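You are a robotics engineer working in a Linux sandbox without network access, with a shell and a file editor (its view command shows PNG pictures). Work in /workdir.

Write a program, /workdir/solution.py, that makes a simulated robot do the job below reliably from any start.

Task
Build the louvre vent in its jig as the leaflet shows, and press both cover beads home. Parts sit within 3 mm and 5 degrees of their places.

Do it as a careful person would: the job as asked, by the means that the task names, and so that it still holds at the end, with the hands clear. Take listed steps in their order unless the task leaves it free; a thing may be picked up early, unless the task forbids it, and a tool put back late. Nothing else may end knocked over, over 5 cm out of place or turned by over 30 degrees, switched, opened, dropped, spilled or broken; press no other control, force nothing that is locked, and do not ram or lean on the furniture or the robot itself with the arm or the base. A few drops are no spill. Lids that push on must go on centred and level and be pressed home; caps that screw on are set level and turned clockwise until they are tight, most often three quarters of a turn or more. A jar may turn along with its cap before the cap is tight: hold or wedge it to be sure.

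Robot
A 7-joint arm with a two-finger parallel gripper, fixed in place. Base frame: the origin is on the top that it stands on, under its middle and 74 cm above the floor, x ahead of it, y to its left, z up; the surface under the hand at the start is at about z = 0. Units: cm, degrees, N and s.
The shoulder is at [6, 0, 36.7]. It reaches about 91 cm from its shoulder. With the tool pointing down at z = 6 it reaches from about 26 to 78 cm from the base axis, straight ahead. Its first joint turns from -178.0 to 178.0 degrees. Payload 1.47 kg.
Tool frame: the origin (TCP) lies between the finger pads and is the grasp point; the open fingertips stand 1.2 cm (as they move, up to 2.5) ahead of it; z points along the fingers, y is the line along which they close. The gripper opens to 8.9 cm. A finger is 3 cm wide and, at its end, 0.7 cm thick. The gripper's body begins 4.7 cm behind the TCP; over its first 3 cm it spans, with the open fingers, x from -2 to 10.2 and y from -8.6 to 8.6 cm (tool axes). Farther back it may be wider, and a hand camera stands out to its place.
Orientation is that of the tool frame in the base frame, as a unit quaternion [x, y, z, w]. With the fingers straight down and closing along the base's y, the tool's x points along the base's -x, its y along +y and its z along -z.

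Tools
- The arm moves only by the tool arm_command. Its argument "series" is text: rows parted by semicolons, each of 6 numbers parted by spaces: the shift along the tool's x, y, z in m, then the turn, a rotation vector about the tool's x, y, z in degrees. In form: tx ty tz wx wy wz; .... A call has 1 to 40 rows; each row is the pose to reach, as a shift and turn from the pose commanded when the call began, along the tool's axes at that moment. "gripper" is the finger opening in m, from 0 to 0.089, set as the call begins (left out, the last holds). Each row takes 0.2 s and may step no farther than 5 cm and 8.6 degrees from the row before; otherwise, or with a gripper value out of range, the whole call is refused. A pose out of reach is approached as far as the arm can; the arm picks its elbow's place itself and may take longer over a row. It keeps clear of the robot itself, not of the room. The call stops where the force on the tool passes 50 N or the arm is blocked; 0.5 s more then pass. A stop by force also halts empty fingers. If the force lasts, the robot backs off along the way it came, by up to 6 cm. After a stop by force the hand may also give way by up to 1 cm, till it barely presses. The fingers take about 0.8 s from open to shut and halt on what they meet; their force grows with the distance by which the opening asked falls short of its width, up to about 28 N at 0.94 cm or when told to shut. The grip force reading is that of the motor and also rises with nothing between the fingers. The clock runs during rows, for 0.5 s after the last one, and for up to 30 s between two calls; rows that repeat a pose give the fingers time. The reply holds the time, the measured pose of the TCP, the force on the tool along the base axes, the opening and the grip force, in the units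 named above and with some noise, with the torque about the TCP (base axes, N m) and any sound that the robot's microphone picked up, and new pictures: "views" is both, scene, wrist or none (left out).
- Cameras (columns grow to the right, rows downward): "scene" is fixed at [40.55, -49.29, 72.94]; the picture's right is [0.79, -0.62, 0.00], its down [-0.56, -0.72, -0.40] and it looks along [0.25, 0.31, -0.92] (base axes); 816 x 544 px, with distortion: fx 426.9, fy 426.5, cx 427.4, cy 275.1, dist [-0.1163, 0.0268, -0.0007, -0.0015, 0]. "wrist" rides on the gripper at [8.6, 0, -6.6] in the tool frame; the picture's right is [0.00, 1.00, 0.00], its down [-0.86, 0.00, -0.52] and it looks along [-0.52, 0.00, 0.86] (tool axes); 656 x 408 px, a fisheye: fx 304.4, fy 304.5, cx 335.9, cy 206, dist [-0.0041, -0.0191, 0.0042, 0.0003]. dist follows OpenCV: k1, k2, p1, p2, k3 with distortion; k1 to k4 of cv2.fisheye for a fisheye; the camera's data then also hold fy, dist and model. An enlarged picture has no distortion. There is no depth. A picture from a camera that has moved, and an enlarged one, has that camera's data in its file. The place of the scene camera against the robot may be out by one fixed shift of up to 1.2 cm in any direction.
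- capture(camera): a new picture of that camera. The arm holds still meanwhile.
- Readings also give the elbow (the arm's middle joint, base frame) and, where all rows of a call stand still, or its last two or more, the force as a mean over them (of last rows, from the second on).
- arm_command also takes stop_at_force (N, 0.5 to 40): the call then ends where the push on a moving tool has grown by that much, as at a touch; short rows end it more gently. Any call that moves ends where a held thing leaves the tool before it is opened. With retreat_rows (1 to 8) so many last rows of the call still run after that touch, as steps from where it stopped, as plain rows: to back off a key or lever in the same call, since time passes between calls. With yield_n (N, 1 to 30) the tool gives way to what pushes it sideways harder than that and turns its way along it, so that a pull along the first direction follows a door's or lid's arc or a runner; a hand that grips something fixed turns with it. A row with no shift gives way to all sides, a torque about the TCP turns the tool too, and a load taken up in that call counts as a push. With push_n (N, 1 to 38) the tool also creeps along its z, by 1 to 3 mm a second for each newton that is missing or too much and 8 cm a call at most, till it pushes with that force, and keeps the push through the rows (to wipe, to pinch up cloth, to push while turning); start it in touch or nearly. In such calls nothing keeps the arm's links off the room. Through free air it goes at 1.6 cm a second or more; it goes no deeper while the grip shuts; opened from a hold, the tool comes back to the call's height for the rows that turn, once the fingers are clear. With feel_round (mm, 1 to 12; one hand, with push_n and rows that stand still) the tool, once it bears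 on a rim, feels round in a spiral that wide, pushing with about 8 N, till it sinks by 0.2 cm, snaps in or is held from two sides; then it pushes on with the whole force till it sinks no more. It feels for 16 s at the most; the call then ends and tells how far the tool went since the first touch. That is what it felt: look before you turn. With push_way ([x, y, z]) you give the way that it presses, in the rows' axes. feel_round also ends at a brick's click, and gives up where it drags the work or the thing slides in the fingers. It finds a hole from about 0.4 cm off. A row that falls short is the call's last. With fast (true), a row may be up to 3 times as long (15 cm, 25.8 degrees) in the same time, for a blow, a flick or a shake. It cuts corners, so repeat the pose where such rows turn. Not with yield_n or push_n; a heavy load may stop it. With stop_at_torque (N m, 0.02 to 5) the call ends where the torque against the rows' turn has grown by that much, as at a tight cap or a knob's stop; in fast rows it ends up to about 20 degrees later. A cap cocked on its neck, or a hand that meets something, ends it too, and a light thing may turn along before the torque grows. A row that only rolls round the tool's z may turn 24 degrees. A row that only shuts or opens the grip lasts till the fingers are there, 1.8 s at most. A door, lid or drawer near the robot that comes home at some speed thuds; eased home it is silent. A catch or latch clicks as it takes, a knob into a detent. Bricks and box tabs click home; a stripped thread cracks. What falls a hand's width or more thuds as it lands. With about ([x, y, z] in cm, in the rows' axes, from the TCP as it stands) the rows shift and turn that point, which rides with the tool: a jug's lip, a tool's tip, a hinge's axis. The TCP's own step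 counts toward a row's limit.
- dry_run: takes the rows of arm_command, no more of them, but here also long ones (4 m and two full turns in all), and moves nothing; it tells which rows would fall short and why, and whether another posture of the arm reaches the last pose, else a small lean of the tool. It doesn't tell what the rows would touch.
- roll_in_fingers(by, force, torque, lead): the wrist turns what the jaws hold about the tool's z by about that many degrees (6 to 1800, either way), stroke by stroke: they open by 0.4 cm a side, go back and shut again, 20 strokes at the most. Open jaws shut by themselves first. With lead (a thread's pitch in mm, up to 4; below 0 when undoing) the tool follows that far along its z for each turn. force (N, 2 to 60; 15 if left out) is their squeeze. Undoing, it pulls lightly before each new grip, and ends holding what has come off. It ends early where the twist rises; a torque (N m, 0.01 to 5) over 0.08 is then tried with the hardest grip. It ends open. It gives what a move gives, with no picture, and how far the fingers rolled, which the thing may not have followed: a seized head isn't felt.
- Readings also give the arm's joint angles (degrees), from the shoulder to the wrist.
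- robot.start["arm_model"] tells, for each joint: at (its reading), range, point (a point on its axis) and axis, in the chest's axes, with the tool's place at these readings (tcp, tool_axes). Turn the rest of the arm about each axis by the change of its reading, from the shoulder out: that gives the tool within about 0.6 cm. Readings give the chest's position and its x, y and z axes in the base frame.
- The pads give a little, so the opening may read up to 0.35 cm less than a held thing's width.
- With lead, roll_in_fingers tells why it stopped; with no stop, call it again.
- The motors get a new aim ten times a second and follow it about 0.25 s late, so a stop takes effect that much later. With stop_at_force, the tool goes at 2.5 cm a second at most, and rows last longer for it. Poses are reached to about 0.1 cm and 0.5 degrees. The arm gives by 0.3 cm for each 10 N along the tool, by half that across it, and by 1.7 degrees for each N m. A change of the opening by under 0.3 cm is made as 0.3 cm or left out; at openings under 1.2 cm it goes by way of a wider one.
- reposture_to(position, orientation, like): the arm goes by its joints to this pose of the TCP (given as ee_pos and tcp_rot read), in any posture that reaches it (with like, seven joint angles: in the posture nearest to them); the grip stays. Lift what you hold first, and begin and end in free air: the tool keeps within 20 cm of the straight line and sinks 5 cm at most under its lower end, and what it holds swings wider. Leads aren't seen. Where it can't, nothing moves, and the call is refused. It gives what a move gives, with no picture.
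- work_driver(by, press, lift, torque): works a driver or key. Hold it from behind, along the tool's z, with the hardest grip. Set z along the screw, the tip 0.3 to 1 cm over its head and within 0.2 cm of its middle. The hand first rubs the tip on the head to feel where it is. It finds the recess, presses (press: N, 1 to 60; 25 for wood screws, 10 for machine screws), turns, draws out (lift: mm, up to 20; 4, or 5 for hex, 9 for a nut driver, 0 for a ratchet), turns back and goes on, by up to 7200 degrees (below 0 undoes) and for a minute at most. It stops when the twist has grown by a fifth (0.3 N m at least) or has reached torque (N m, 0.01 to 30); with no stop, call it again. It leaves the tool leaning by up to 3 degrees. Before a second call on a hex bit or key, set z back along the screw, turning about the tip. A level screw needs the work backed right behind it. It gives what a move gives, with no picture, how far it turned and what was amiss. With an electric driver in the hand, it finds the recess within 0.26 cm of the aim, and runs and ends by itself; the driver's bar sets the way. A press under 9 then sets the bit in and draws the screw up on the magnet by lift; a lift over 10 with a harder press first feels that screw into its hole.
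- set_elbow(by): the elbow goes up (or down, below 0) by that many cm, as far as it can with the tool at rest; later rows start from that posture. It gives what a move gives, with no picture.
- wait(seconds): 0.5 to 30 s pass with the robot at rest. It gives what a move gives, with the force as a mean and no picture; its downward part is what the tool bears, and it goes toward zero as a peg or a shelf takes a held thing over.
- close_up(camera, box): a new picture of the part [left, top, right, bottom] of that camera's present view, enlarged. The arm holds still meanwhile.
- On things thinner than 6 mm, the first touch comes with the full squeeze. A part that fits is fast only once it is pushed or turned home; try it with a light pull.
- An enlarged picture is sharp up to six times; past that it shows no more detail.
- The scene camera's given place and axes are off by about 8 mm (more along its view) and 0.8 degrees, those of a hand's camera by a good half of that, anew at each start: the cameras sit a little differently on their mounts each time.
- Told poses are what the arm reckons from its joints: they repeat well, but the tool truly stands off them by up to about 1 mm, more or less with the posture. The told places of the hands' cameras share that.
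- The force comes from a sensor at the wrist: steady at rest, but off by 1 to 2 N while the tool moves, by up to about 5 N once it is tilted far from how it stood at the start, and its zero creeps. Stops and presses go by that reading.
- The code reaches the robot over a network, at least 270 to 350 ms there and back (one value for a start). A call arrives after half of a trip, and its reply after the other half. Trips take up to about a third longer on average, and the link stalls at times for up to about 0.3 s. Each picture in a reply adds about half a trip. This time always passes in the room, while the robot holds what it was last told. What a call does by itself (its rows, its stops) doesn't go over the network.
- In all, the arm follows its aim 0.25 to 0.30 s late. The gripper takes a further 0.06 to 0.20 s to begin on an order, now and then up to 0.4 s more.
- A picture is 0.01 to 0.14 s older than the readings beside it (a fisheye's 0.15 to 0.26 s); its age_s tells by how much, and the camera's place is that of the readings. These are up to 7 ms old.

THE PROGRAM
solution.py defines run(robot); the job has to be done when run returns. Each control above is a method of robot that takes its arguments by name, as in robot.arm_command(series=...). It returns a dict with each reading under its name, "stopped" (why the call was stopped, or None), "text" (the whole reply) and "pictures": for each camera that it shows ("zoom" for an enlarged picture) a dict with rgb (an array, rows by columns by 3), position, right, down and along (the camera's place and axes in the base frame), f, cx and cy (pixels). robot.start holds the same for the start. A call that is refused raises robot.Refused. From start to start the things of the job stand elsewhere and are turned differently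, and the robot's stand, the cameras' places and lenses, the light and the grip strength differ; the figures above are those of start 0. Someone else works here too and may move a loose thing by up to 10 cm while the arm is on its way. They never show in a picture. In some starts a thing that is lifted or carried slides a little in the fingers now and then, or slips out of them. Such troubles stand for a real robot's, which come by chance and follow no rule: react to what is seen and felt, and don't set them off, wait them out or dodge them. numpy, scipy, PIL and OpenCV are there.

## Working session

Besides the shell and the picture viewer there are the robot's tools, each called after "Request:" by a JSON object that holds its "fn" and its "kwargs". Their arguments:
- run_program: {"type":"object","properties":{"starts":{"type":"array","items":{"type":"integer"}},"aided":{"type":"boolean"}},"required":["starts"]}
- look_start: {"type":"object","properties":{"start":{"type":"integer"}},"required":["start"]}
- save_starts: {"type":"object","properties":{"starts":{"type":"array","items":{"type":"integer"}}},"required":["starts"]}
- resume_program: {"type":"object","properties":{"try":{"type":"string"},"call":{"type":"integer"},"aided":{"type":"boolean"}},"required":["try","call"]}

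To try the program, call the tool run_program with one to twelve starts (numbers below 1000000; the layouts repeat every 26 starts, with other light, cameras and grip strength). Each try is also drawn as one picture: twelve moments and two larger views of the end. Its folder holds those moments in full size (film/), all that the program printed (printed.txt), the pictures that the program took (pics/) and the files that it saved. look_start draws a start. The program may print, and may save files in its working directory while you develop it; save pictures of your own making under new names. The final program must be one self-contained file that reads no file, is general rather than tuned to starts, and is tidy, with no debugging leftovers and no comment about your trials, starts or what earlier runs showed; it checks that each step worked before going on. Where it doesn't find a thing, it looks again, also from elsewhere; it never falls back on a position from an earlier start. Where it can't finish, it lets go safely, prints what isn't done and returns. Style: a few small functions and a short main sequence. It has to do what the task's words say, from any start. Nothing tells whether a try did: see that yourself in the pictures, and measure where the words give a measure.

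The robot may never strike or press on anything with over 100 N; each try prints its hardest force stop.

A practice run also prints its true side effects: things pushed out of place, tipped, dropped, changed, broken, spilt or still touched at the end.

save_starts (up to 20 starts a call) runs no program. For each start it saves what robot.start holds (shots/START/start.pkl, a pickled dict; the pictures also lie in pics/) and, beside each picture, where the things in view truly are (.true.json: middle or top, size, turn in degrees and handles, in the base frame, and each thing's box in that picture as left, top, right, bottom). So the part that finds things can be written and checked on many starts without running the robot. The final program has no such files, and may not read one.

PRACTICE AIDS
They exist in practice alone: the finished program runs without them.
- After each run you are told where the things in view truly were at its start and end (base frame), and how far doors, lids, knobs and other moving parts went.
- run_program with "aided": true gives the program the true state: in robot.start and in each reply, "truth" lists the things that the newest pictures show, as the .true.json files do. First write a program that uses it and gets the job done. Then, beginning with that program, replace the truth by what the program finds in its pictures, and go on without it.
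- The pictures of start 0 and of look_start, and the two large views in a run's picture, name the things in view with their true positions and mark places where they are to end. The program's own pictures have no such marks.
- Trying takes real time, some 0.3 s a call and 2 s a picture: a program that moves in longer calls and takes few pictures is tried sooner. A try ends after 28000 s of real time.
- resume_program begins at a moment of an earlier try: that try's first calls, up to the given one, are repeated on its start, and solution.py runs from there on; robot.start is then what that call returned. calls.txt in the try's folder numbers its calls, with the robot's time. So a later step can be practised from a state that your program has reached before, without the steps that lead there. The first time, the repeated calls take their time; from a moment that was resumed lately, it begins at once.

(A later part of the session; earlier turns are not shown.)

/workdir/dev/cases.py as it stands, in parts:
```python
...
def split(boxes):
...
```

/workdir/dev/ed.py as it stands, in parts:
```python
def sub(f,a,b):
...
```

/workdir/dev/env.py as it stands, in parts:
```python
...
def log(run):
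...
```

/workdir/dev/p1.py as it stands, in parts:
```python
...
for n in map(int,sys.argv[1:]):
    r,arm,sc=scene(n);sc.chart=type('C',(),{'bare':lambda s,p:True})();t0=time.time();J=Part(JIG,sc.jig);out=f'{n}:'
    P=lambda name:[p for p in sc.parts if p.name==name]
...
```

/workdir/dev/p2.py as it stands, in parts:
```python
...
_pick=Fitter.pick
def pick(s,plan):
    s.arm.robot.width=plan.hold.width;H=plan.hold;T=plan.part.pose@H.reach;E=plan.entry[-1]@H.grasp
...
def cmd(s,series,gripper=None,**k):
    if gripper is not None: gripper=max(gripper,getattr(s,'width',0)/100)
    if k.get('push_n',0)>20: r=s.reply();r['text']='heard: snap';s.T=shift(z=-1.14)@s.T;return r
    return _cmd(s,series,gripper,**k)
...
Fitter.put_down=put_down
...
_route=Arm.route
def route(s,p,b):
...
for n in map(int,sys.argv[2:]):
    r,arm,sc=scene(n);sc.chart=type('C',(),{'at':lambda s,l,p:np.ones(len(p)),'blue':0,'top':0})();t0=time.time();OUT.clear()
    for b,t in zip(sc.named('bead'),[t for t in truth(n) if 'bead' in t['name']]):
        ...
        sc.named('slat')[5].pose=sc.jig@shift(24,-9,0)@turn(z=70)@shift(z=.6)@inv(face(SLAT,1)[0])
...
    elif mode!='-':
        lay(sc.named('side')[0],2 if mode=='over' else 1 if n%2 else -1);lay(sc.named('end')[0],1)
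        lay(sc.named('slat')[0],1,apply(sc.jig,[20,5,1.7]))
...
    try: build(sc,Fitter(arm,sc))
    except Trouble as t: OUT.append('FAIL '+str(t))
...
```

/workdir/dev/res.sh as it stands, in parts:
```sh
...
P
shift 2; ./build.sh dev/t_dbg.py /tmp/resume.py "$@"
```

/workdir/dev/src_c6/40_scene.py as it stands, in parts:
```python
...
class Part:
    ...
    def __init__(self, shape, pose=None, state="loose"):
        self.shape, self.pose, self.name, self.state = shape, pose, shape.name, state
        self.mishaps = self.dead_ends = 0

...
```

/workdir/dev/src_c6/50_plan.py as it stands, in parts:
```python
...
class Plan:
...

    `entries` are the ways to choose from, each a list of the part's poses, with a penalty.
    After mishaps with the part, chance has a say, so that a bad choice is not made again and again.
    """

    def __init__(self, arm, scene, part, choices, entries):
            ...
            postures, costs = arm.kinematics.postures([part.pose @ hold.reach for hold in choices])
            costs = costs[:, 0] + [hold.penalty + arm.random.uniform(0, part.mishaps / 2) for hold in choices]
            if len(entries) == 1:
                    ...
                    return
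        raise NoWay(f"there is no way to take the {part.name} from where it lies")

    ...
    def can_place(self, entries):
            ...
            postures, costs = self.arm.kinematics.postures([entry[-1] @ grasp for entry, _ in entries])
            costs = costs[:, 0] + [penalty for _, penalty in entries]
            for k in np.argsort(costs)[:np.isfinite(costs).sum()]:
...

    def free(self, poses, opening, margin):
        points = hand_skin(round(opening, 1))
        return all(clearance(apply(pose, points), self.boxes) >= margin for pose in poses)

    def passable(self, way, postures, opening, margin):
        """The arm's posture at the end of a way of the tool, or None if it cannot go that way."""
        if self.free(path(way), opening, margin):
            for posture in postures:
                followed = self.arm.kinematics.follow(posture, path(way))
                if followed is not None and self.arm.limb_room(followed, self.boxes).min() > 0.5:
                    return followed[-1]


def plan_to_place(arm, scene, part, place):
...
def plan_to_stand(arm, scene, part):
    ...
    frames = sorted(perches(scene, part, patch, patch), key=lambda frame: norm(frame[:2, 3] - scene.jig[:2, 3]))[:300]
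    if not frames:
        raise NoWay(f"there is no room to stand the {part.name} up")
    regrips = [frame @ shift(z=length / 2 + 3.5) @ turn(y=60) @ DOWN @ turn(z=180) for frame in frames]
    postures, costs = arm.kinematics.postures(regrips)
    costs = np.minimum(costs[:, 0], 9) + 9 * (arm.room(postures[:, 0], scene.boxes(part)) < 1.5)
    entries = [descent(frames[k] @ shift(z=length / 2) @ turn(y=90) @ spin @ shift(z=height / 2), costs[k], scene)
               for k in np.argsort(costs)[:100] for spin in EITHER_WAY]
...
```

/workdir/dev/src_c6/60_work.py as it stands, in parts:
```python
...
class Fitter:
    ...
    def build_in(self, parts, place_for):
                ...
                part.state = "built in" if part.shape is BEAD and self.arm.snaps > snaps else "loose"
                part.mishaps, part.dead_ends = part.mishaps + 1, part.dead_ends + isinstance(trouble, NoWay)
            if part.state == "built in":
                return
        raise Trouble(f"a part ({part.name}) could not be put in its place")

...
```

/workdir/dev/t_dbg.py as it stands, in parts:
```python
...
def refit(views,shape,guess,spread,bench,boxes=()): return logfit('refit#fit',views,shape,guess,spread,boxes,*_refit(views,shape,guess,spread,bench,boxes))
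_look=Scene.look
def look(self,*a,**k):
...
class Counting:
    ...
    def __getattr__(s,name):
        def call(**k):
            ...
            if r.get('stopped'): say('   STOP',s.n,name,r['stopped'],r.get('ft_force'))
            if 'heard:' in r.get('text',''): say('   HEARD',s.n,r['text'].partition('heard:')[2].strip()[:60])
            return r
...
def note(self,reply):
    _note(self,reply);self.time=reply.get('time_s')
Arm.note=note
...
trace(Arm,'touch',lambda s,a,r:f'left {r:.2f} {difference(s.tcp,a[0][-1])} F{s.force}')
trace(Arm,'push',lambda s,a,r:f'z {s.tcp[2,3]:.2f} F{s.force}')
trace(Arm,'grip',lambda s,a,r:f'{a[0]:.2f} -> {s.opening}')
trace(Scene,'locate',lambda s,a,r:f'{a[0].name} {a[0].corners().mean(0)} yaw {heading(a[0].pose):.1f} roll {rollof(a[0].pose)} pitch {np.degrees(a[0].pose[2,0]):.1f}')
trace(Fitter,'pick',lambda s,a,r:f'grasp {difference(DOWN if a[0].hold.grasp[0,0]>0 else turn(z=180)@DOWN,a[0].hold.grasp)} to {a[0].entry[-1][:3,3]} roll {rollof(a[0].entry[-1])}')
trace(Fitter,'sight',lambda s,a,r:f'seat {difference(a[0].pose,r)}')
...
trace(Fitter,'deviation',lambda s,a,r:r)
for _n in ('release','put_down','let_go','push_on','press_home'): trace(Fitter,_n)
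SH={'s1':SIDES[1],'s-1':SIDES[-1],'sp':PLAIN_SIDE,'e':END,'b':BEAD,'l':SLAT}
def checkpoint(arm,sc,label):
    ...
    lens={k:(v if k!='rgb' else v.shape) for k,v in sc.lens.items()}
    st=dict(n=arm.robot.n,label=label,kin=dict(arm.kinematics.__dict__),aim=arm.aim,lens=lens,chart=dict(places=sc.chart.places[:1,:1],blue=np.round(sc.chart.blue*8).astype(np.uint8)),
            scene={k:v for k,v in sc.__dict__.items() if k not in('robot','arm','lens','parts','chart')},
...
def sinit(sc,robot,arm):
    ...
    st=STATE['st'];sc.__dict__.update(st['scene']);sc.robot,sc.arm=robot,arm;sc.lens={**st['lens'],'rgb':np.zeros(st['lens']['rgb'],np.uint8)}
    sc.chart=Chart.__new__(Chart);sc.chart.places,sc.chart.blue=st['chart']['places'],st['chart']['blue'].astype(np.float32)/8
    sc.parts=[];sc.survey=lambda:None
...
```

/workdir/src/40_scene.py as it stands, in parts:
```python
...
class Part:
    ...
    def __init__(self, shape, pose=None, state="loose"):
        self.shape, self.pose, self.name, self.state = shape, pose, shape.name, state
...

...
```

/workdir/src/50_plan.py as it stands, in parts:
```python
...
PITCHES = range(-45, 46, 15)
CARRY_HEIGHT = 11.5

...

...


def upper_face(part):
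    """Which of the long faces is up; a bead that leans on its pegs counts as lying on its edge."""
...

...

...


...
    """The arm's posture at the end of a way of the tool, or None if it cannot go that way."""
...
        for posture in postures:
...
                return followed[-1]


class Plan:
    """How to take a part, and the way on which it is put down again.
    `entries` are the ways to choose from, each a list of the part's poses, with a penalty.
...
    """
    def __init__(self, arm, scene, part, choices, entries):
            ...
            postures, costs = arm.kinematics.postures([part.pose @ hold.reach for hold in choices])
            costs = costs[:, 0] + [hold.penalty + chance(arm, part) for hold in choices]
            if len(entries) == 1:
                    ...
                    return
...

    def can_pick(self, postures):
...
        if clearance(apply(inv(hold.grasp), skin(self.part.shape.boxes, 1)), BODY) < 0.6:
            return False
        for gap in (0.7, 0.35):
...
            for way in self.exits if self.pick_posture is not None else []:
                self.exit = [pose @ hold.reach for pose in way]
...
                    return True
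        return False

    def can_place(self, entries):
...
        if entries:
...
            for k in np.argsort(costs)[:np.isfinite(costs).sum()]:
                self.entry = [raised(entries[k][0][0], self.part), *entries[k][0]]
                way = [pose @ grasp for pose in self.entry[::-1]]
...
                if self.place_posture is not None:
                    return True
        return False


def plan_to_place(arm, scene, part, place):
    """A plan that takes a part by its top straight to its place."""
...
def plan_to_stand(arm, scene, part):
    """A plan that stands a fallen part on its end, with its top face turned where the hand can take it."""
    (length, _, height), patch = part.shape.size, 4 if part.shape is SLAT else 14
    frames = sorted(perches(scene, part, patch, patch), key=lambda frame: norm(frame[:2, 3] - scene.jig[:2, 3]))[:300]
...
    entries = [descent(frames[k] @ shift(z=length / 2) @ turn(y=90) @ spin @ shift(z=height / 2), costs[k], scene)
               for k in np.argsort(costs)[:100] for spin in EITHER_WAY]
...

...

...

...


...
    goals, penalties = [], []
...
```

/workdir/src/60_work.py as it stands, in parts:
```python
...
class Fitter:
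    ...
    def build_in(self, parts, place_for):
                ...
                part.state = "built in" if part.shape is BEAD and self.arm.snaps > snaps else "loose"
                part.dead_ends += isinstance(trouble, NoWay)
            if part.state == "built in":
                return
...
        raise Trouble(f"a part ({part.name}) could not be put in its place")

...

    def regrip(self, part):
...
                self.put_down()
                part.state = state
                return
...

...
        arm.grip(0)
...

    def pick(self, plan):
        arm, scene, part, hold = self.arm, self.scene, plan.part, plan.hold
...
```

```bash
cd /workdir/dev && python3 - <<'E'
from ed import sub
sub('50_plan.py','''    regrips = [frame @ shift(z=length / 2 + 3.5) @ turn(y=60) @ DOWN @ turn(z=180) for frame in frames]
    postures, costs = arm.kinematics.postures(regrips)
    costs = np.minimum(costs[:, 0], 9) + 9 * (arm.room(postures[:, 0], scene.boxes(part)) < 1.5)
''','''    regrip, costs = shift(z=length / 2 + 3.5) @ turn(y=60) @ DOWN @ turn(z=180), 0
    for back in (0, 10):
        postures, cost = arm.kinematics.postures([frame @ shift(back) @ regrip for frame in frames])
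        costs += np.minimum(cost[:, 0], 5) + 5 * (arm.room(postures[:, 0], scene.boxes(part)) < 1.5)
''')
sub('50_plan.py','''    After mishaps with the part, chance has a say, so that a bad choice is not made again and again.''',
'''    The more tries a part has taken, the more chance has a say, so that a bad choice is not repeated.''')
sub('50_plan.py','''[hold.penalty + arm.random.uniform(0, part.mishaps / 2) for hold in choices]''','''[hold.penalty + chance(arm, part) for hold in choices]''')
sub('50_plan.py','''costs = costs[:, 0] + [penalty for _, penalty in entries]''','''costs = costs[:, 0] + [penalty + chance(self.arm, self.part) for _, penalty in entries]''')
sub('50_plan.py','''def upper_face(part):''','''def chance(arm, part):
    return arm.random.uniform(0, part.tries / 2)


def upper_face(part):''')
sub('40_scene.py','self.mishaps = self.dead_ends = 0','self.tries = self.dead_ends = 0')
sub('60_work.py','''                part.mishaps, part.dead_ends = part.mishaps + 1, part.dead_ends + isinstance(trouble, NoWay)
            if part.state == "built in":
                return
''','''                part.dead_ends += isinstance(trouble, NoWay)
            if part.state == "built in":
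                return
            part.tries += 1
''')
open('/workdir/src/50_plan.py','a').write('''

def slides(scene, part):
    """The shifts on the level that take a part to a roomier or handier spot, each with a penalty."""
    points, boxes = skin(part.boxes(), 1) + 0.25 * UP, scene.boxes(part)
    around = skin([box(-7, 7, -7, 7, 0.3, 12)], 2)
    tight = min(0, clearance(points, boxes))

    def penalty(slide):
        middle = part.middle() + slide[:3, 3]
        crowded = (distances(middle + around, boxes) < 0).mean() + (distances(apply(slide, points) + UP, boxes) < 1).mean()
        return 20 * crowded + abs(norm(middle[:2] - SHOULDER) - 42) / 4

    for distance, angle in product((4, 8, 13), range(0, 360, 30)):
        slide = shift(*apply(turn(z=angle), [distance, 0, 0]))
        swept = np.array([apply(step, points) for step in path([np.eye(4), slide], 0.5)])
        if clearance(swept, boxes) >= tight and scene.chart.at(scene.chart.top, 2 * swept[-1] - points).min() > 0.5:
            yield slide, penalty(slide)


def plan_to_drag(arm, scene, part):
    """How to drag a part that cannot be gripped: the tool's pose with the fingertips on it, a posture and the shift."""
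    top, boxes = part.pose @ face(part.shape, upper_face(part))[0], scene.boxes(part)
    goals, penalties = [], []
    for along, yaw, pitch in product((-0.38, -0.2, 0, 0.2, 0.38), range(0, 360, 30), range(-60, 61, 15)):
        spot = apply(top, [along * part.shape.size[0], 0, 0]) + 1.5 * sine(pitch) * UP
        goals.append(shift(*spot) @ turn(z=yaw) @ DOWN @ turn(y=pitch) @ shift(1.5 * np.sign(pitch), 0, -fingertip(0)))
        penalties.append((pitch / 30) ** 2 + 2 * abs(along) + chance(arm, part))
    choices = sorted(slides(scene, part), key=lambda choice: choice[1] + chance(arm, part))[:6]
    for k, posture in arm.ranked(goals, penalties):
        for slide, _ in choices:
            way = [goals[k] @ shift(z=-7), goals[k], slide @ goals[k], slide @ goals[k] @ shift(z=-7)]
            start = passable(arm, way[::-1], [posture], boxes, 0, 0.1)
            if start is not None:
                return goals[k], start, slide
    raise NoWay("there is no way to take it from where it lies")
''')
sub('50_plan.py','''    def free(self, poses, opening, margin):
        points = hand_skin(round(opening, 1))
        return all(clearance(apply(pose, points), self.boxes) >= margin for pose in poses)

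    def passable(self, way, postures, opening, margin):
        """The arm's posture at the end of a way of the tool, or None if it cannot go that way."""
        if self.free(path(way), opening, margin):
            for posture in postures:
                followed = self.arm.kinematics.follow(posture, path(way))
                if followed is not None and self.arm.limb_room(followed, self.boxes).min() > 0.5:
                    return followed[-1]

''','')
sub('50_plan.py','''class Plan:''','''def free(poses, boxes, opening, margin):
    return all(clearance(apply(pose, hand_skin(round(opening, 1))), boxes) >= margin for pose in poses)


def passable(arm, way, postures, boxes, opening, margin):
    """The arm's posture at the end of a way of the tool, or None if it cannot go that way."""
    if free(path(way), boxes, opening, margin):
        for posture in postures:
            followed = arm.kinematics.follow(posture, path(way))
            if followed is not None and arm.limb_room(followed, boxes).min() > 0.5:
                return followed[-1]


class Plan:''')
s=open('/workdir/src/50_plan.py').read()
i=s.index('    def can_pick(');j=s.index('def plan_to_place(')
s=s[:i]+'''    def can_pick(self, postures):
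        arm, hold, tool = self.arm, self.hold, self.part.pose @ self.hold.reach
        if clearance(apply(inv(hold.grasp), skin(self.part.shape.boxes, 1)), BODY) < 0.6:
            return False
        for gap in (0.7, 0.35):
            self.opening, way = hold.width + 2 * (gap + hold.slack), [tool, hold.withdrawn(tool, 8)]
            self.pick_posture = passable(arm, way, postures, self.boxes, self.opening, hold.margin)
            for way in self.exits if self.pick_posture is not None else []:
                self.exit = [pose @ hold.reach for pose in way]
                if passable(arm, self.exit, [self.pick_posture], self.boxes, hold.width, hold.margin) is not None:
                    return True
        return False

    def can_place(self, entries):
        arm, grasp, opening = self.arm, self.hold.grasp, self.hold.width + 0.7
        entries = [(entry, penalty) for entry, penalty in entries if free([entry[-1] @ grasp], self.boxes, opening, 0)]
        if entries:
            postures, costs = arm.kinematics.postures([entry[-1] @ grasp for entry, _ in entries])
            costs = costs[:, 0] + [penalty + chance(arm, self.part) for _, penalty in entries]
            for k in np.argsort(costs)[:np.isfinite(costs).sum()]:
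                self.entry = [raised(entries[k][0][0], self.part), *entries[k][0]]
                way = [pose @ grasp for pose in self.entry[::-1]]
                way.insert(0, self.hold.withdrawn(way[0], 8))
                self.place_posture = passable(arm, way, postures[k], self.boxes, opening, 0)
                if self.place_posture is not None:
                    return True
        return False


'''+s[j:]
s=s.replace('''raise NoWay(f"there is no way to take the {part.name} from where it lies")''','''raise NoWay("there is no way to take it from where it lies")''')
s=s.replace('''    (length, _, height), patch = part.shape.size, 4 if part.shape is SLAT else 14
''','''    (length, _, height), patch = part.shape.size, 4 if part.shape is SLAT else 14
''').replace('''    if not frames:
        raise NoWay(f"there is no room to stand the {part.name} up")''','''    if not frames or part.shape is BEAD:
        raise NoWay("it cannot be stood on its end")''')
open('/workdir/src/50_plan.py','w').write(s)
s=open('/workdir/src/60_work.py').read()
i=s.index('    def regrip(');j=s.index('    def pick(')
s=s[:i]+'''    def regrip(self, part):
        """Gets a part into a better position: upright, or else on its end, or at least to where there is room."""
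        for planner, state in ((plan_to_perch, "loose"), (plan_to_stand, "parked")):
            with suppress(NoWay):
                self.pick(planner(self.arm, self.scene, part))
                self.put_down()
                part.state = state
                return
        self.drag(part)

    def drag(self, part):
        arm, (goal, posture, slide) = self.arm, plan_to_drag(self.arm, self.scene, part)
        arm.grip(0)
        arm.travel(goal @ shift(z=-7), posture, self.scene.boxes())
        arm.touch([shift(z=0.6) @ goal, shift(z=-0.4) @ goal], 4)
        arm.press(7, slide)
        arm.line([shift(z=1) @ arm.aim, arm.aim @ shift(z=-7)])
        part.pose, part.state = slide @ part.pose, "loose"

'''+s[j:]
open('/workdir/src/60_work.py','w').write(s)
E
python3 - <<'E'
s=open('/workdir/dev/p2.py').read()
s=s.replace("_route=Arm.route","""_drag=Fitter.drag
def drag(s,part):
    t=time.time();m=part.middle();_drag(s,part);OUT.append(f'DRAG{m[:2].round()}>{part.middle()[:2].round()}t{np.degrees(np.arccos(-s.arm.aim[2,2])):.0f}[{time.time()-t:.0f}s]')
Fitter.drag=drag
_route=Arm.route""")
s=s.replace("if 'push_n' in k:","if k.get('push_n',0)>20:")
s=s.replace("sc.chart=type('C',(),{'bare':lambda s,p:True})()","sc.chart=type('C',(),{'at':lambda s,l,p:np.ones(len(p)),'blue':0,'top':0})()")
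s=s.replace("    elif mode!='-':","""    elif mode=='stand':
        p=sc.named('side')[0];p.pose=shift(4,25.3,2.2)@inv(face(p.shape,1)[0]) if n%2 else shift(16,0,2.2)@turn(z=90)@inv(face(p.shape,1)[0])
        if clearance(skin(p.boxes(),1)+.2*UP,sc.boxes(p))<0: p.pose=shift(0,-16,2.2)@inv(face(p.shape,1)[0])
        p=sc.named('end')[0];p.pose=shift(13.3,3.5,1.8)@turn(z=-69)@inv(face(END,1)[0]) if n%2 else shift(8,-12,1.8)@turn(z=35)@inv(face(END,1)[0])
    elif mode!='-':""")
s=s.replace("    try: build(sc,Fitter(arm,sc))","    if mode in('stand','flank','over'): G['SEATS']=SEATS[:1];sc.parts=[p for p in sc.parts]\n    try: build(sc,Fitter(arm,sc))")
open('/workdir/dev/p2.py','w').write(s)
E
export OMP_NUM_THREADS=1; (timeout 550 python3 p2.py stand 9 0 10 13 > /tmp/a.txt 2>&1 &  timeout 550 python3 p2.py flank 9 25 1 > /tmp/b.txt 2>&1; wait); cat /tmp/a.txt /tmp/b.txt
```

```text
9 DRAG[  0. -16.]>[-11. -23.]t30[1s] si:0.4 PARK[ 39. -14.] si:0.4 ~1 ~1 si:0.4 ~2 DRAG[13.  4.]>[13. 16.]t60[3s] DRAG[13. 16.]>[20. 28.]t45[2s] en:0.9 ~1 PARK[ 42. -24.] en:0.4 ! (end): there is no free way for the hand. en:0.4 ~2[3s] ~1 en:1.9(t30>30) sl:1.5 ~1 ~1 be:0.0 ~2 ~2 be:0.0 37s
0 ~1 DRAG[16.  0.]>[ 22. -11.]t45[1s] DRAG[ 22. -11.]>[ 22. -24.]t30[1s] si:0.4 PARK[ 31. -21.] si:0.4 ~1 si:2.2(t30>30) DRAG[  8. -12.]>[  8. -25.]t45[1s] en:1.4 PARK[ 31. -21.] en:0.4 ~3 ~1 ~1 en:1.0 PARK[ 28. -16.] en:0.4 sl:1.5 ~1 be:0.0 ~3[3s] ~1 be:0.0 ~1 33s
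10 DRAG[16.  0.]>[16. -4.]t45[1s] ~1 ! (side): there is no way to take it from where it lies. si:2.9(t30>30) ~2[3s] ~2 ~1 ! (side): there is no way to take it from where it lies. ~1 ~1 ! (side): there is no way to take it from where it lies. ~1 ~1 ! (side): there is no way to take it from where it lies. ~1 ~1 ! (side): there is no way to take it from where it lies. ~1 ~1 ! (side): there is no way to take it from where it lies. ~1 ~1 ! (side): there is no way to take it from where it lies. ~2 ~1 ! ( 39s
13 ~1 DRAG[ 4. 25.]>[ 4. 38.]t30[1s] si:0.0 ~2 PARK[-47. -28.] si:0.4 si:2.2(t30>30) DRAG[13.  4.]>[13. 16.]t60[4s] DRAG[13. 16.]>[13. 30.]t45[2s] en:0.9 ~2 PARK[ 45. -29.] en:1.4 ~3 ~1 ~1 en:0.4 sl:1.5 ~1 be:0.0 ~1 PARK[ 8. -4.] be:0.7 PARK[ 7. -4.] be:3.2(t15>15) ~1 ~1 be:0.0 ~1 38s
9 ~1 si:0.4 ~1 PARK[ 39. -14.] si:0.4 ~1 si:0.4 ~2 DRAG[20.  2.]>[20. 10.]t45[1s] en:0.0 ~5[4s] PARK[ 51. -11.] en:1.4 ~4 ~1 ~1 en:1.9(t30>30) sl:0.9 ~2 PARK[22.  7.] sl:4.0(t75>42) ~2[3s] ~3 ~1 be:0.0 ~2 ~1 be:0.0 35s
   MOCK: row unreachable [23.33  4.84  8.45]
   MOCK: row unreachable [23.33  4.84 10.33]
   MOCK: row unreachable [23.33  4.84 12.21]
   MOCK: row unreachable [23.33  4.84 14.09]
   MOCK: row unreachable [23.33  4.84 14.09]
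25 si:1.5x ~1 ~3 PARK[ 15. -22.] si:0.4 si:0.4x DRAG[ 77. -32.]>[ 65. -38.]t30[1s] en:0.0 PARK[ 19. -61.] en:1.9(t60>30) ~3 ~1 en:0.4 ~1 sl:0.9 ~1 PARK[22.  7.] sl:1.9(t75>42) ~1 ~2 be:0.0 ~1 be:0.0 ~2 26s
   MOCK: row unreachable [22.88  6.56  9.33]
1 si:0.4x ~1 PARK[ 42. -25.] si:0.4 ~1 si:1.1 ~2 DRAG[ 24. -32.]>[ 20. -39.]t15[1s] en:0.0 PARK[28. 21.] en:2.9(t60>30) ~3 ~2 en:1.9(t30>30) sl:1.0 PARK[22.  7.] sl:2.7(t75>42) ~2 ~2 ~1 be:0.0 ~2 ~1 ~2 be:1.0 ~1 33s
```

```bash
cd /workdir/dev && python3 - <<'E'
from ed import sub
sub('50_plan.py','''        spot = apply(top, [along * part.shape.size[0], 0, 0]) + 1.5 * sine(pitch) * UP
        goals.append(shift(*spot) @ turn(z=yaw) @ DOWN @ turn(y=pitch) @ shift(1.5 * np.sign(pitch), 0, -fingertip(0)))
''','''        spot = shift(*apply(top, [along * part.shape.size[0], 0, 0])) @ turn(z=yaw)
        goals.append(spot @ DOWN @ turn(y=pitch) @ shift(1.5 * np.sign(pitch), 0, -fingertip(0)))
''')
sub('50_plan.py','CARRY_HEIGHT = 11.5','CARRY_HEIGHT = 9.5')
s=open('t_dbg.py').read()
s=s.replace("_note(self,reply);self.time=reply.get('time_s')","_note(self,reply);self.time=reply.get('time_s');self.force=np.array(reply['ft_force'])")
s=s.replace("trace(Arm,'push',","trace(Arm,'press',")
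s=s.replace("            if 'heard:' in","            if 'out of reach' in r.get('text',''): say('   SHORT',s.n,r['text'].partition('the arm can:')[2].split('\\n')[0],r['joint angles'])\n            if 'heard:' in")
s=s.replace("r['text'].partition('heard:')[2].strip()[:60]","r['text'].partition('heard:')[2].strip().split('\\n')[0]")
s=s.replace("trace(Scene,'locate',lambda s,a,r:f'{a[0].name} {a[0].corners().mean(0)} yaw {heading(a[0].pose):.1f} roll","trace(Scene,'inspect',lambda s,a,r:f'{r} v{len(VIEWS)-2}')\ntrace(Scene,'circle')\ntrace(Scene,'locate',lambda s,a,r:f'{a[0].name} {a[0].middle()} jig {apply(inv(s.jig),a[0].middle()).round(1)} yaw {heading(inv(s.jig)@a[0].pose):.1f} roll")
s=s.replace("to {a[0].entry[-1][:3,3]} roll","to {(inv(s.scene.jig)@a[0].entry[-1])[:3,3]} roll")
s=s.replace("('release','put_down',","('drag','release','put_down',")
s=s.replace("_look=Scene.look","""_recognise=recognise
def recognise(views,backdrops,part,outlines,boxes):
    r=_recognise(views,backdrops,part,outlines,boxes);logfit('recognised',views,r[0],part.pose,ABOUT,boxes,r[1],r[2]);return r
_look=Scene.look""")
s=s.replace("blue=np.round(sc.chart.blue*8).astype(np.uint8))","blue=np.round(sc.chart.blue*8).astype(np.uint8),top=sc.chart.top.astype(np.uint8))")
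s=s.replace("st['chart']['blue'].astype(np.float32)/8","st['chart']['blue'].astype(np.float32)/8;sc.chart.top=st['chart']['top'].astype(np.float32)")
open('t_dbg.py','w').write(s)
E
cat > t_drop.py <<'E'

# ---- dev only: drops parts on purpose somewhere along the carry
CHANCE={'side':.4,'end':.5,'slat':.6,'bead':.5}
_insert=Fitter.insert
RNG,DONE=[],set()
def insert(self,place):
    arm,sc,plan=self.arm,self.scene,self.plan;part=plan.part
    if not RNG: RNG.append(np.random.default_rng(int(sc.lens['f']*1000)))
    rng=RNG[0];key=(part.name,DBG[part.name])
    if key in DONE or rng.uniform()>CHANCE[part.name]: DONE.add(key);return _insert(self,place)
    DONE.add(key);self.check_grip()
    route=arm.route(plan.place_posture,sc.boxes(part));qs=[q for a,b in zip(route,route[1:]) for q in between(a,b,3)]
    k=int(rng.uniform()**1.3*len(qs))
    for q in qs[12:k:12]+[qs[k]]: arm.swing(arm.kinematics.forward(q[None])[0][0],q)
    arm.grip(plan.hold.width+2);arm.grip(0);say('DROPPED',part.name,round(k/len(qs),2),(inv(sc.jig)@arm.tcp@self.held)[:3,3])
    raise Trouble('dropped on purpose')
Fitter.insert=insert
E
cat > lg.sh <<'E'
#!/bin/bash
# short log of a run
grep -v "fit#\|^ touch\|^ grip\|STOP.*changed by\|let_go\|^ release\|^ sight\|^ deviation\|HEARD\|^ measure_held\|^ press \|inspect.*True" /workdir/runs/$1/log.txt | sed 's/Mishap with a part//; s/; the commanded pose.*//; s/ t[0-9.]* / /; s/   */ /g' | cut -c1-${2:-130}
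E
chmod +x lg.sh; cd /workdir; ./build.sh dev/t_dbg.py dev/t_drop.py; cd dev; (OMP_NUM_THREADS=1 nohup python3 p2.py - 0 3 4 9 14 21 23 25 10 15 > /tmp/a.txt 2>&1 &)
```

```text
(no output)
```

Request:
{"fn": "run_program", "kwargs": {"starts": [12,24,5,10]}}

```text
start 12: the program ran to its end; ended at 709 s after 312 calls; force stops 0; side effects: none; picture: runs/022_start12/film.png
truly, at the start (base frame, cm): louvre slat middle [63.1, -6.5, 2.5], turned -45.0 degrees; louvre slat middle [65.6, -9.0, 2.5], turned -45.0 degrees; louvre slat middle [68.1, -11.5, 2.5], turned -45.0 degrees; louvre slat middle [70.5, -13.9, 2.5], turned -45.0 degrees; louvre slat middle [73.0, -16.4, 2.5], turned -45.0 degrees; louvre slat middle [75.5, -18.9, 2.5], turned -45.0 degrees; louvre side middle [26.2, 11.8, 2.0], turned 51.0 degrees; louvre end middle [48.4, -13.7, 2.0], turned -92.0 degrees; louvre side middle [22.1, 16.8, 2.0], turned 40.0 degrees; louvre end middle [63.2, -26.0, 2.0], turned -110.0 degrees; cover bead middle [23.8, 32.7, 1.2], turned 45.0 degrees; cover bead middle [14.5, 41.4, 1.0], turned 80.0 degrees
truly, at the end (base frame, cm): louvre slat middle [63.1, -6.5, 2.5], turned -45.0 degrees; louvre slat middle [65.6, -9.0, 2.5], turned -45.0 degrees; louvre slat middle [68.1, -11.5, 2.5], turned -45.0 degrees; louvre slat middle [70.5, -13.9, 2.5], turned -45.0 degrees; louvre slat middle [73.0, -16.4, 2.5], turned -45.0 degrees; louvre slat middle [75.5, -18.9, 2.5], turned -45.0 degrees; louvre side middle [39.1, 0.3, 2.8], turned -45.0 degrees; louvre end middle [52.1, -2.6, 2.8], turned -45.0 degrees; louvre side middle [49.2, 10.3, 2.8], turned -45.0 degrees; louvre end middle [57.5, -6.7, 1.7], turned -45.0 degrees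; cover bead middle [23.8, 32.7, 1.2], turned 45.0 degrees; cover bead middle [14.5, 41.4, 1.0], turned 80.0 degrees; leaflet middle [55.8, 24.2, 13.3], turned -45.0 degrees
Mishap with a part (side): dropped on purpose.
Mishap with a part (side): the arm was stopped on its way (the held thing left the tool; the commanded pose is now the measured one).
Mishap with a part (side): the arm was stopped on its way (the held thing left the tool; the commanded pose is now the measured one).
Mishap with a part (end): dropped on purpose.
Mishap with a part (end): there is no way to take it from where it lies.
Mishap with a part (end): there is no way to take it from where it lies.
Mishap with a part (end): there is no way to take it from where it lies.
Mishap with a part (end): there is no way to take it from where it lies.
Mishap with a part (end): there is no way to take it from where it lies.
Mishap with a part (end): there is no way to take it from where it lies.
Mishap with a part (end): there is no way to take it from where it lies.
Mishap with a part (end): there is no way to take it from where it lies.
Mishap with a part (end): there is no way to take it from where it lies.
Mishap with a part (end): there is no way to take it from where it lies.
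Mishap with a part (end): there is no way to take it from where it lies.
Mishap with a part (end): there is no way to take it from where it lies.
Mishap with a part (end): there is no way to take it from where it lies.
Mishap with a part (end): there is no way to take it from where it lies.
Mishap with a part (end): there is no way to take it from where it lies.
The vent is not finished: a part (end) could not be put in its place. Not built in: end, bead, bead, slat, slat, slat, slat, slat, slat.

start 24: the program ran to its end; ended at 2152 s after 1196 calls; force stops 0; side effects: none; picture: runs/022_start24/film.png
truly, at the start (base frame, cm): louvre slat middle [40.0, -34.3, 2.5], turned -90.0 degrees; louvre slat middle [40.0, -37.8, 2.5], turned -90.0 degrees; louvre slat middle [40.0, -41.3, 2.5], turned -90.0 degrees; louvre slat middle [40.0, -44.8, 2.5], turned -90.0 degrees; louvre slat middle [40.0, -48.3, 2.5], turned -90.0 degrees; louvre slat middle [40.0, -51.8, 2.5], turned -90.0 degrees; louvre side middle [28.4, 6.0, 2.0], turned -11.0 degrees; louvre end middle [23.4, -42.4, 2.0], turned -35.0 degrees; louvre side middle [30.6, 12.4, 2.0], turned 0.0 degrees; louvre end middle [9.7, -43.7, 2.0], turned 21.0 degrees; cover bead middle [38.9, 20.5, 1.2], turned -6.0 degrees; cover bead middle [40.0, 26.7, 1.2], turned 0.0 degrees; leaflet middle [57.5, -5.1, 13.3], turned -87.0 degrees
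truly, at the end (base frame, cm): louvre slat middle [35.0, -20.3, 3.0], turned 90.0 degrees; louvre slat middle [35.0, -17.2, 3.0], turned -90.0 degrees; louvre slat middle [35.9, -42.4, 7.0], turned -90.0 degrees; louvre slat middle [40.0, -44.8, 2.5], turned -90.0 degrees; louvre slat middle [40.0, -48.3, 2.5], turned -90.0 degrees; louvre slat middle [40.0, -51.8, 2.5], turned -90.0 degrees; louvre side middle [27.9, -12.5, 2.8], turned -90.0 degrees; louvre end middle [34.9, -23.7, 2.8], turned -90.0 degrees; louvre side middle [42.1, -12.5, 2.8], turned -90.0 degrees; louvre end middle [35.0, -1.3, 2.8], turned 90.0 degrees; cover bead middle [38.9, 20.5, 1.2], turned -6.0 degrees; cover bead middle [40.0, 26.7, 1.2], turned 0.0 degrees
Mishap with a part (side): dropped on purpose.
Mishap with a part (end): dropped on purpose.
Mishap with a part (slat): dropped on purpose.
Mishap with a part (slat): dropped on purpose.
Mishap with a part (slat): it is not where it was.
Mishap with a part (slat): it is not to be found.
Mishap with a part (slat): it is not to be found.
Mishap with a part (slat): it is not to be found.
Mishap with a part (slat): it is not to be found.
Mishap with a part (slat): it is not to be found.
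Mishap with a part (slat): it is not to be found.
Mishap with a part (slat): it is not to be found.
Mishap with a part (slat): it is not to be found.
Mishap with a part (slat): it is not to be found.
Mishap with a part (slat): it is not to be found.
The vent is not finished: a part (slat) could not be put in its place. Not built in: bead, bead, slat, slat, slat, slat.

start 5: the program ran to its end; ended at 2004 s after 991 calls; force stops 0; side effects: none; picture: runs/022_start5/film.png
truly, at the start (base frame, cm): louvre slat middle [40.0, -29.3, 2.5], turned -90.0 degrees; louvre slat middle [40.0, -32.8, 2.5], turned -90.0 degrees; louvre slat middle [40.0, -36.3, 2.5], turned -90.0 degrees; louvre slat middle [40.0, -39.8, 2.5], turned -90.0 degrees; louvre slat middle [40.0, -43.3, 2.5], turned -90.0 degrees; louvre slat middle [40.0, -46.8, 2.5], turned -90.0 degrees; louvre side middle [31.8, 11.7, 2.0], turned -2.0 degrees; louvre end middle [26.1, -38.3, 2.0], turned -175.0 degrees; louvre side middle [38.6, 20.7, 2.0], turned -176.0 degrees; louvre end middle [18.4, -29.7, 2.0], turned 16.0 degrees; cover bead middle [40.0, 26.3, 1.2], turned 0.0 degrees; cover bead middle [41.1, 39.6, 1.0], turned -145.0 degrees
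truly, at the end (base frame, cm): louvre slat middle [35.0, -15.3, 3.0], turned -90.0 degrees; louvre slat middle [35.0, -12.2, 3.0], turned -90.0 degrees; louvre slat middle [35.0, -9.1, 3.0], turned 90.0 degrees; louvre slat middle [35.0, -6.0, 3.0], turned 90.0 degrees; louvre slat middle [35.0, -2.9, 3.0], turned 90.0 degrees; louvre slat middle [35.0, 0.2, 3.0], turned 90.0 degrees; louvre side middle [27.9, -7.5, 2.8], turned -90.0 degrees; louvre end middle [35.0, -18.7, 2.8], turned 90.0 degrees; louvre side middle [42.1, -7.5, 2.8], turned -90.0 degrees; louvre end middle [35.0, 3.7, 2.8], turned 90.0 degrees; cover bead middle [42.1, -7.5, 4.9], turned -90.0 degrees; cover bead middle [27.9, -7.5, 4.9], turned 90.0 degrees; leaflet middle [58.7, -4.5, 13.3], turned -90.0 degrees
Mishap with a part (side): dropped on purpose.
Mishap with a part (end): dropped on purpose.
Mishap with a part (slat): dropped on purpose.
Mishap with a part (slat): dropped on purpose.
Mishap with a part (slat): dropped on purpose.
Mishap with a part (slat): it does not go in.
Mishap with a part (slat): dropped on purpose.
Mishap with a part (bead): dropped on purpose.
The vent is built and both beads have snapped home.

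start 10: the program ran to its end; ended at 2246 s after 1268 calls; force stops 0; side effects: none; picture: runs/022_start10/film.png
truly, at the start (base frame, cm): louvre slat middle [35.0, -24.3, 2.5], turned -90.0 degrees; louvre slat middle [35.0, -27.8, 2.5], turned -90.0 degrees; louvre slat middle [35.0, -31.3, 2.5], turned -90.0 degrees; louvre slat middle [35.0, -34.8, 2.5], turned -90.0 degrees; louvre slat middle [35.0, -38.3, 2.5], turned -90.0 degrees; louvre slat middle [35.0, -41.8, 2.5], turned -90.0 degrees; louvre side middle [25.7, 17.9, 2.0], turned -4.0 degrees; louvre end middle [15.6, -39.5, 2.0], turned -69.0 degrees; louvre side middle [19.7, 23.5, 2.0], turned -2.0 degrees; louvre end middle [19.7, -18.9, 2.0], turned 78.0 degrees; cover bead middle [29.8, 30.5, 1.1], turned 10.0 degrees; cover bead middle [48.0, 47.3, 0.9], turned 147.0 degrees; leaflet middle [51.7, 1.9, 13.3], turned -91.0 degrees
truly, at the end (base frame, cm): louvre slat middle [35.0, -23.1, 7.0], turned 90.0 degrees; louvre slat middle [35.1, -28.0, 2.5], turned -90.0 degrees; louvre slat middle [34.9, -31.5, 2.5], turned -90.0 degrees; louvre slat middle [35.0, -34.8, 2.5], turned -90.0 degrees; louvre slat middle [35.0, -38.3, 2.5], turned -90.0 degrees; louvre slat middle [35.0, -41.8, 2.5], turned -90.0 degrees; louvre side middle [22.9, -2.5, 2.8], turned -90.0 degrees; louvre end middle [30.0, -13.7, 2.8], turned -90.0 degrees; louvre side middle [37.1, -2.5, 2.8], turned -90.0 degrees; louvre end middle [30.0, 8.7, 2.8], turned 90.0 degrees; cover bead middle [29.8, 30.5, 1.1], turned 10.0 degrees; cover bead middle [48.0, 47.3, 0.9], turned 147.0 degrees
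Mishap with a part (side): dropped on purpose.
Mishap with a part (end): the hand was stopped (stopped in row 7: the held thing left the tool; the commanded pose is now the measured one).
Mishap with a part (end): dropped on purpose.
Mishap with a part (slat): dropped on purpose.
Mishap with a part (slat): it is not where it was.
Mishap with a part (slat): it is not to be found.
Mishap with a part (slat): it is not to be found.
Mishap with a part (slat): it is not to be found.
Mishap with a part (slat): it is not to be found.
Mishap with a part (slat): it is not to be found.
Mishap with a part (slat): it is not to be found.
Mishap with a part (slat): it is not to be found.
Mishap with a part (slat): it is not to be found.
Mishap with a part (slat): it is not to be found.
Mishap with a part (slat): it is not to be found.
Mishap with a part (slat): it is not to be found.
The vent is not finished: a part (slat) could not be put in its place. Not built in: bead, bead, slat, slat, slat, slat, slat, slat.
```

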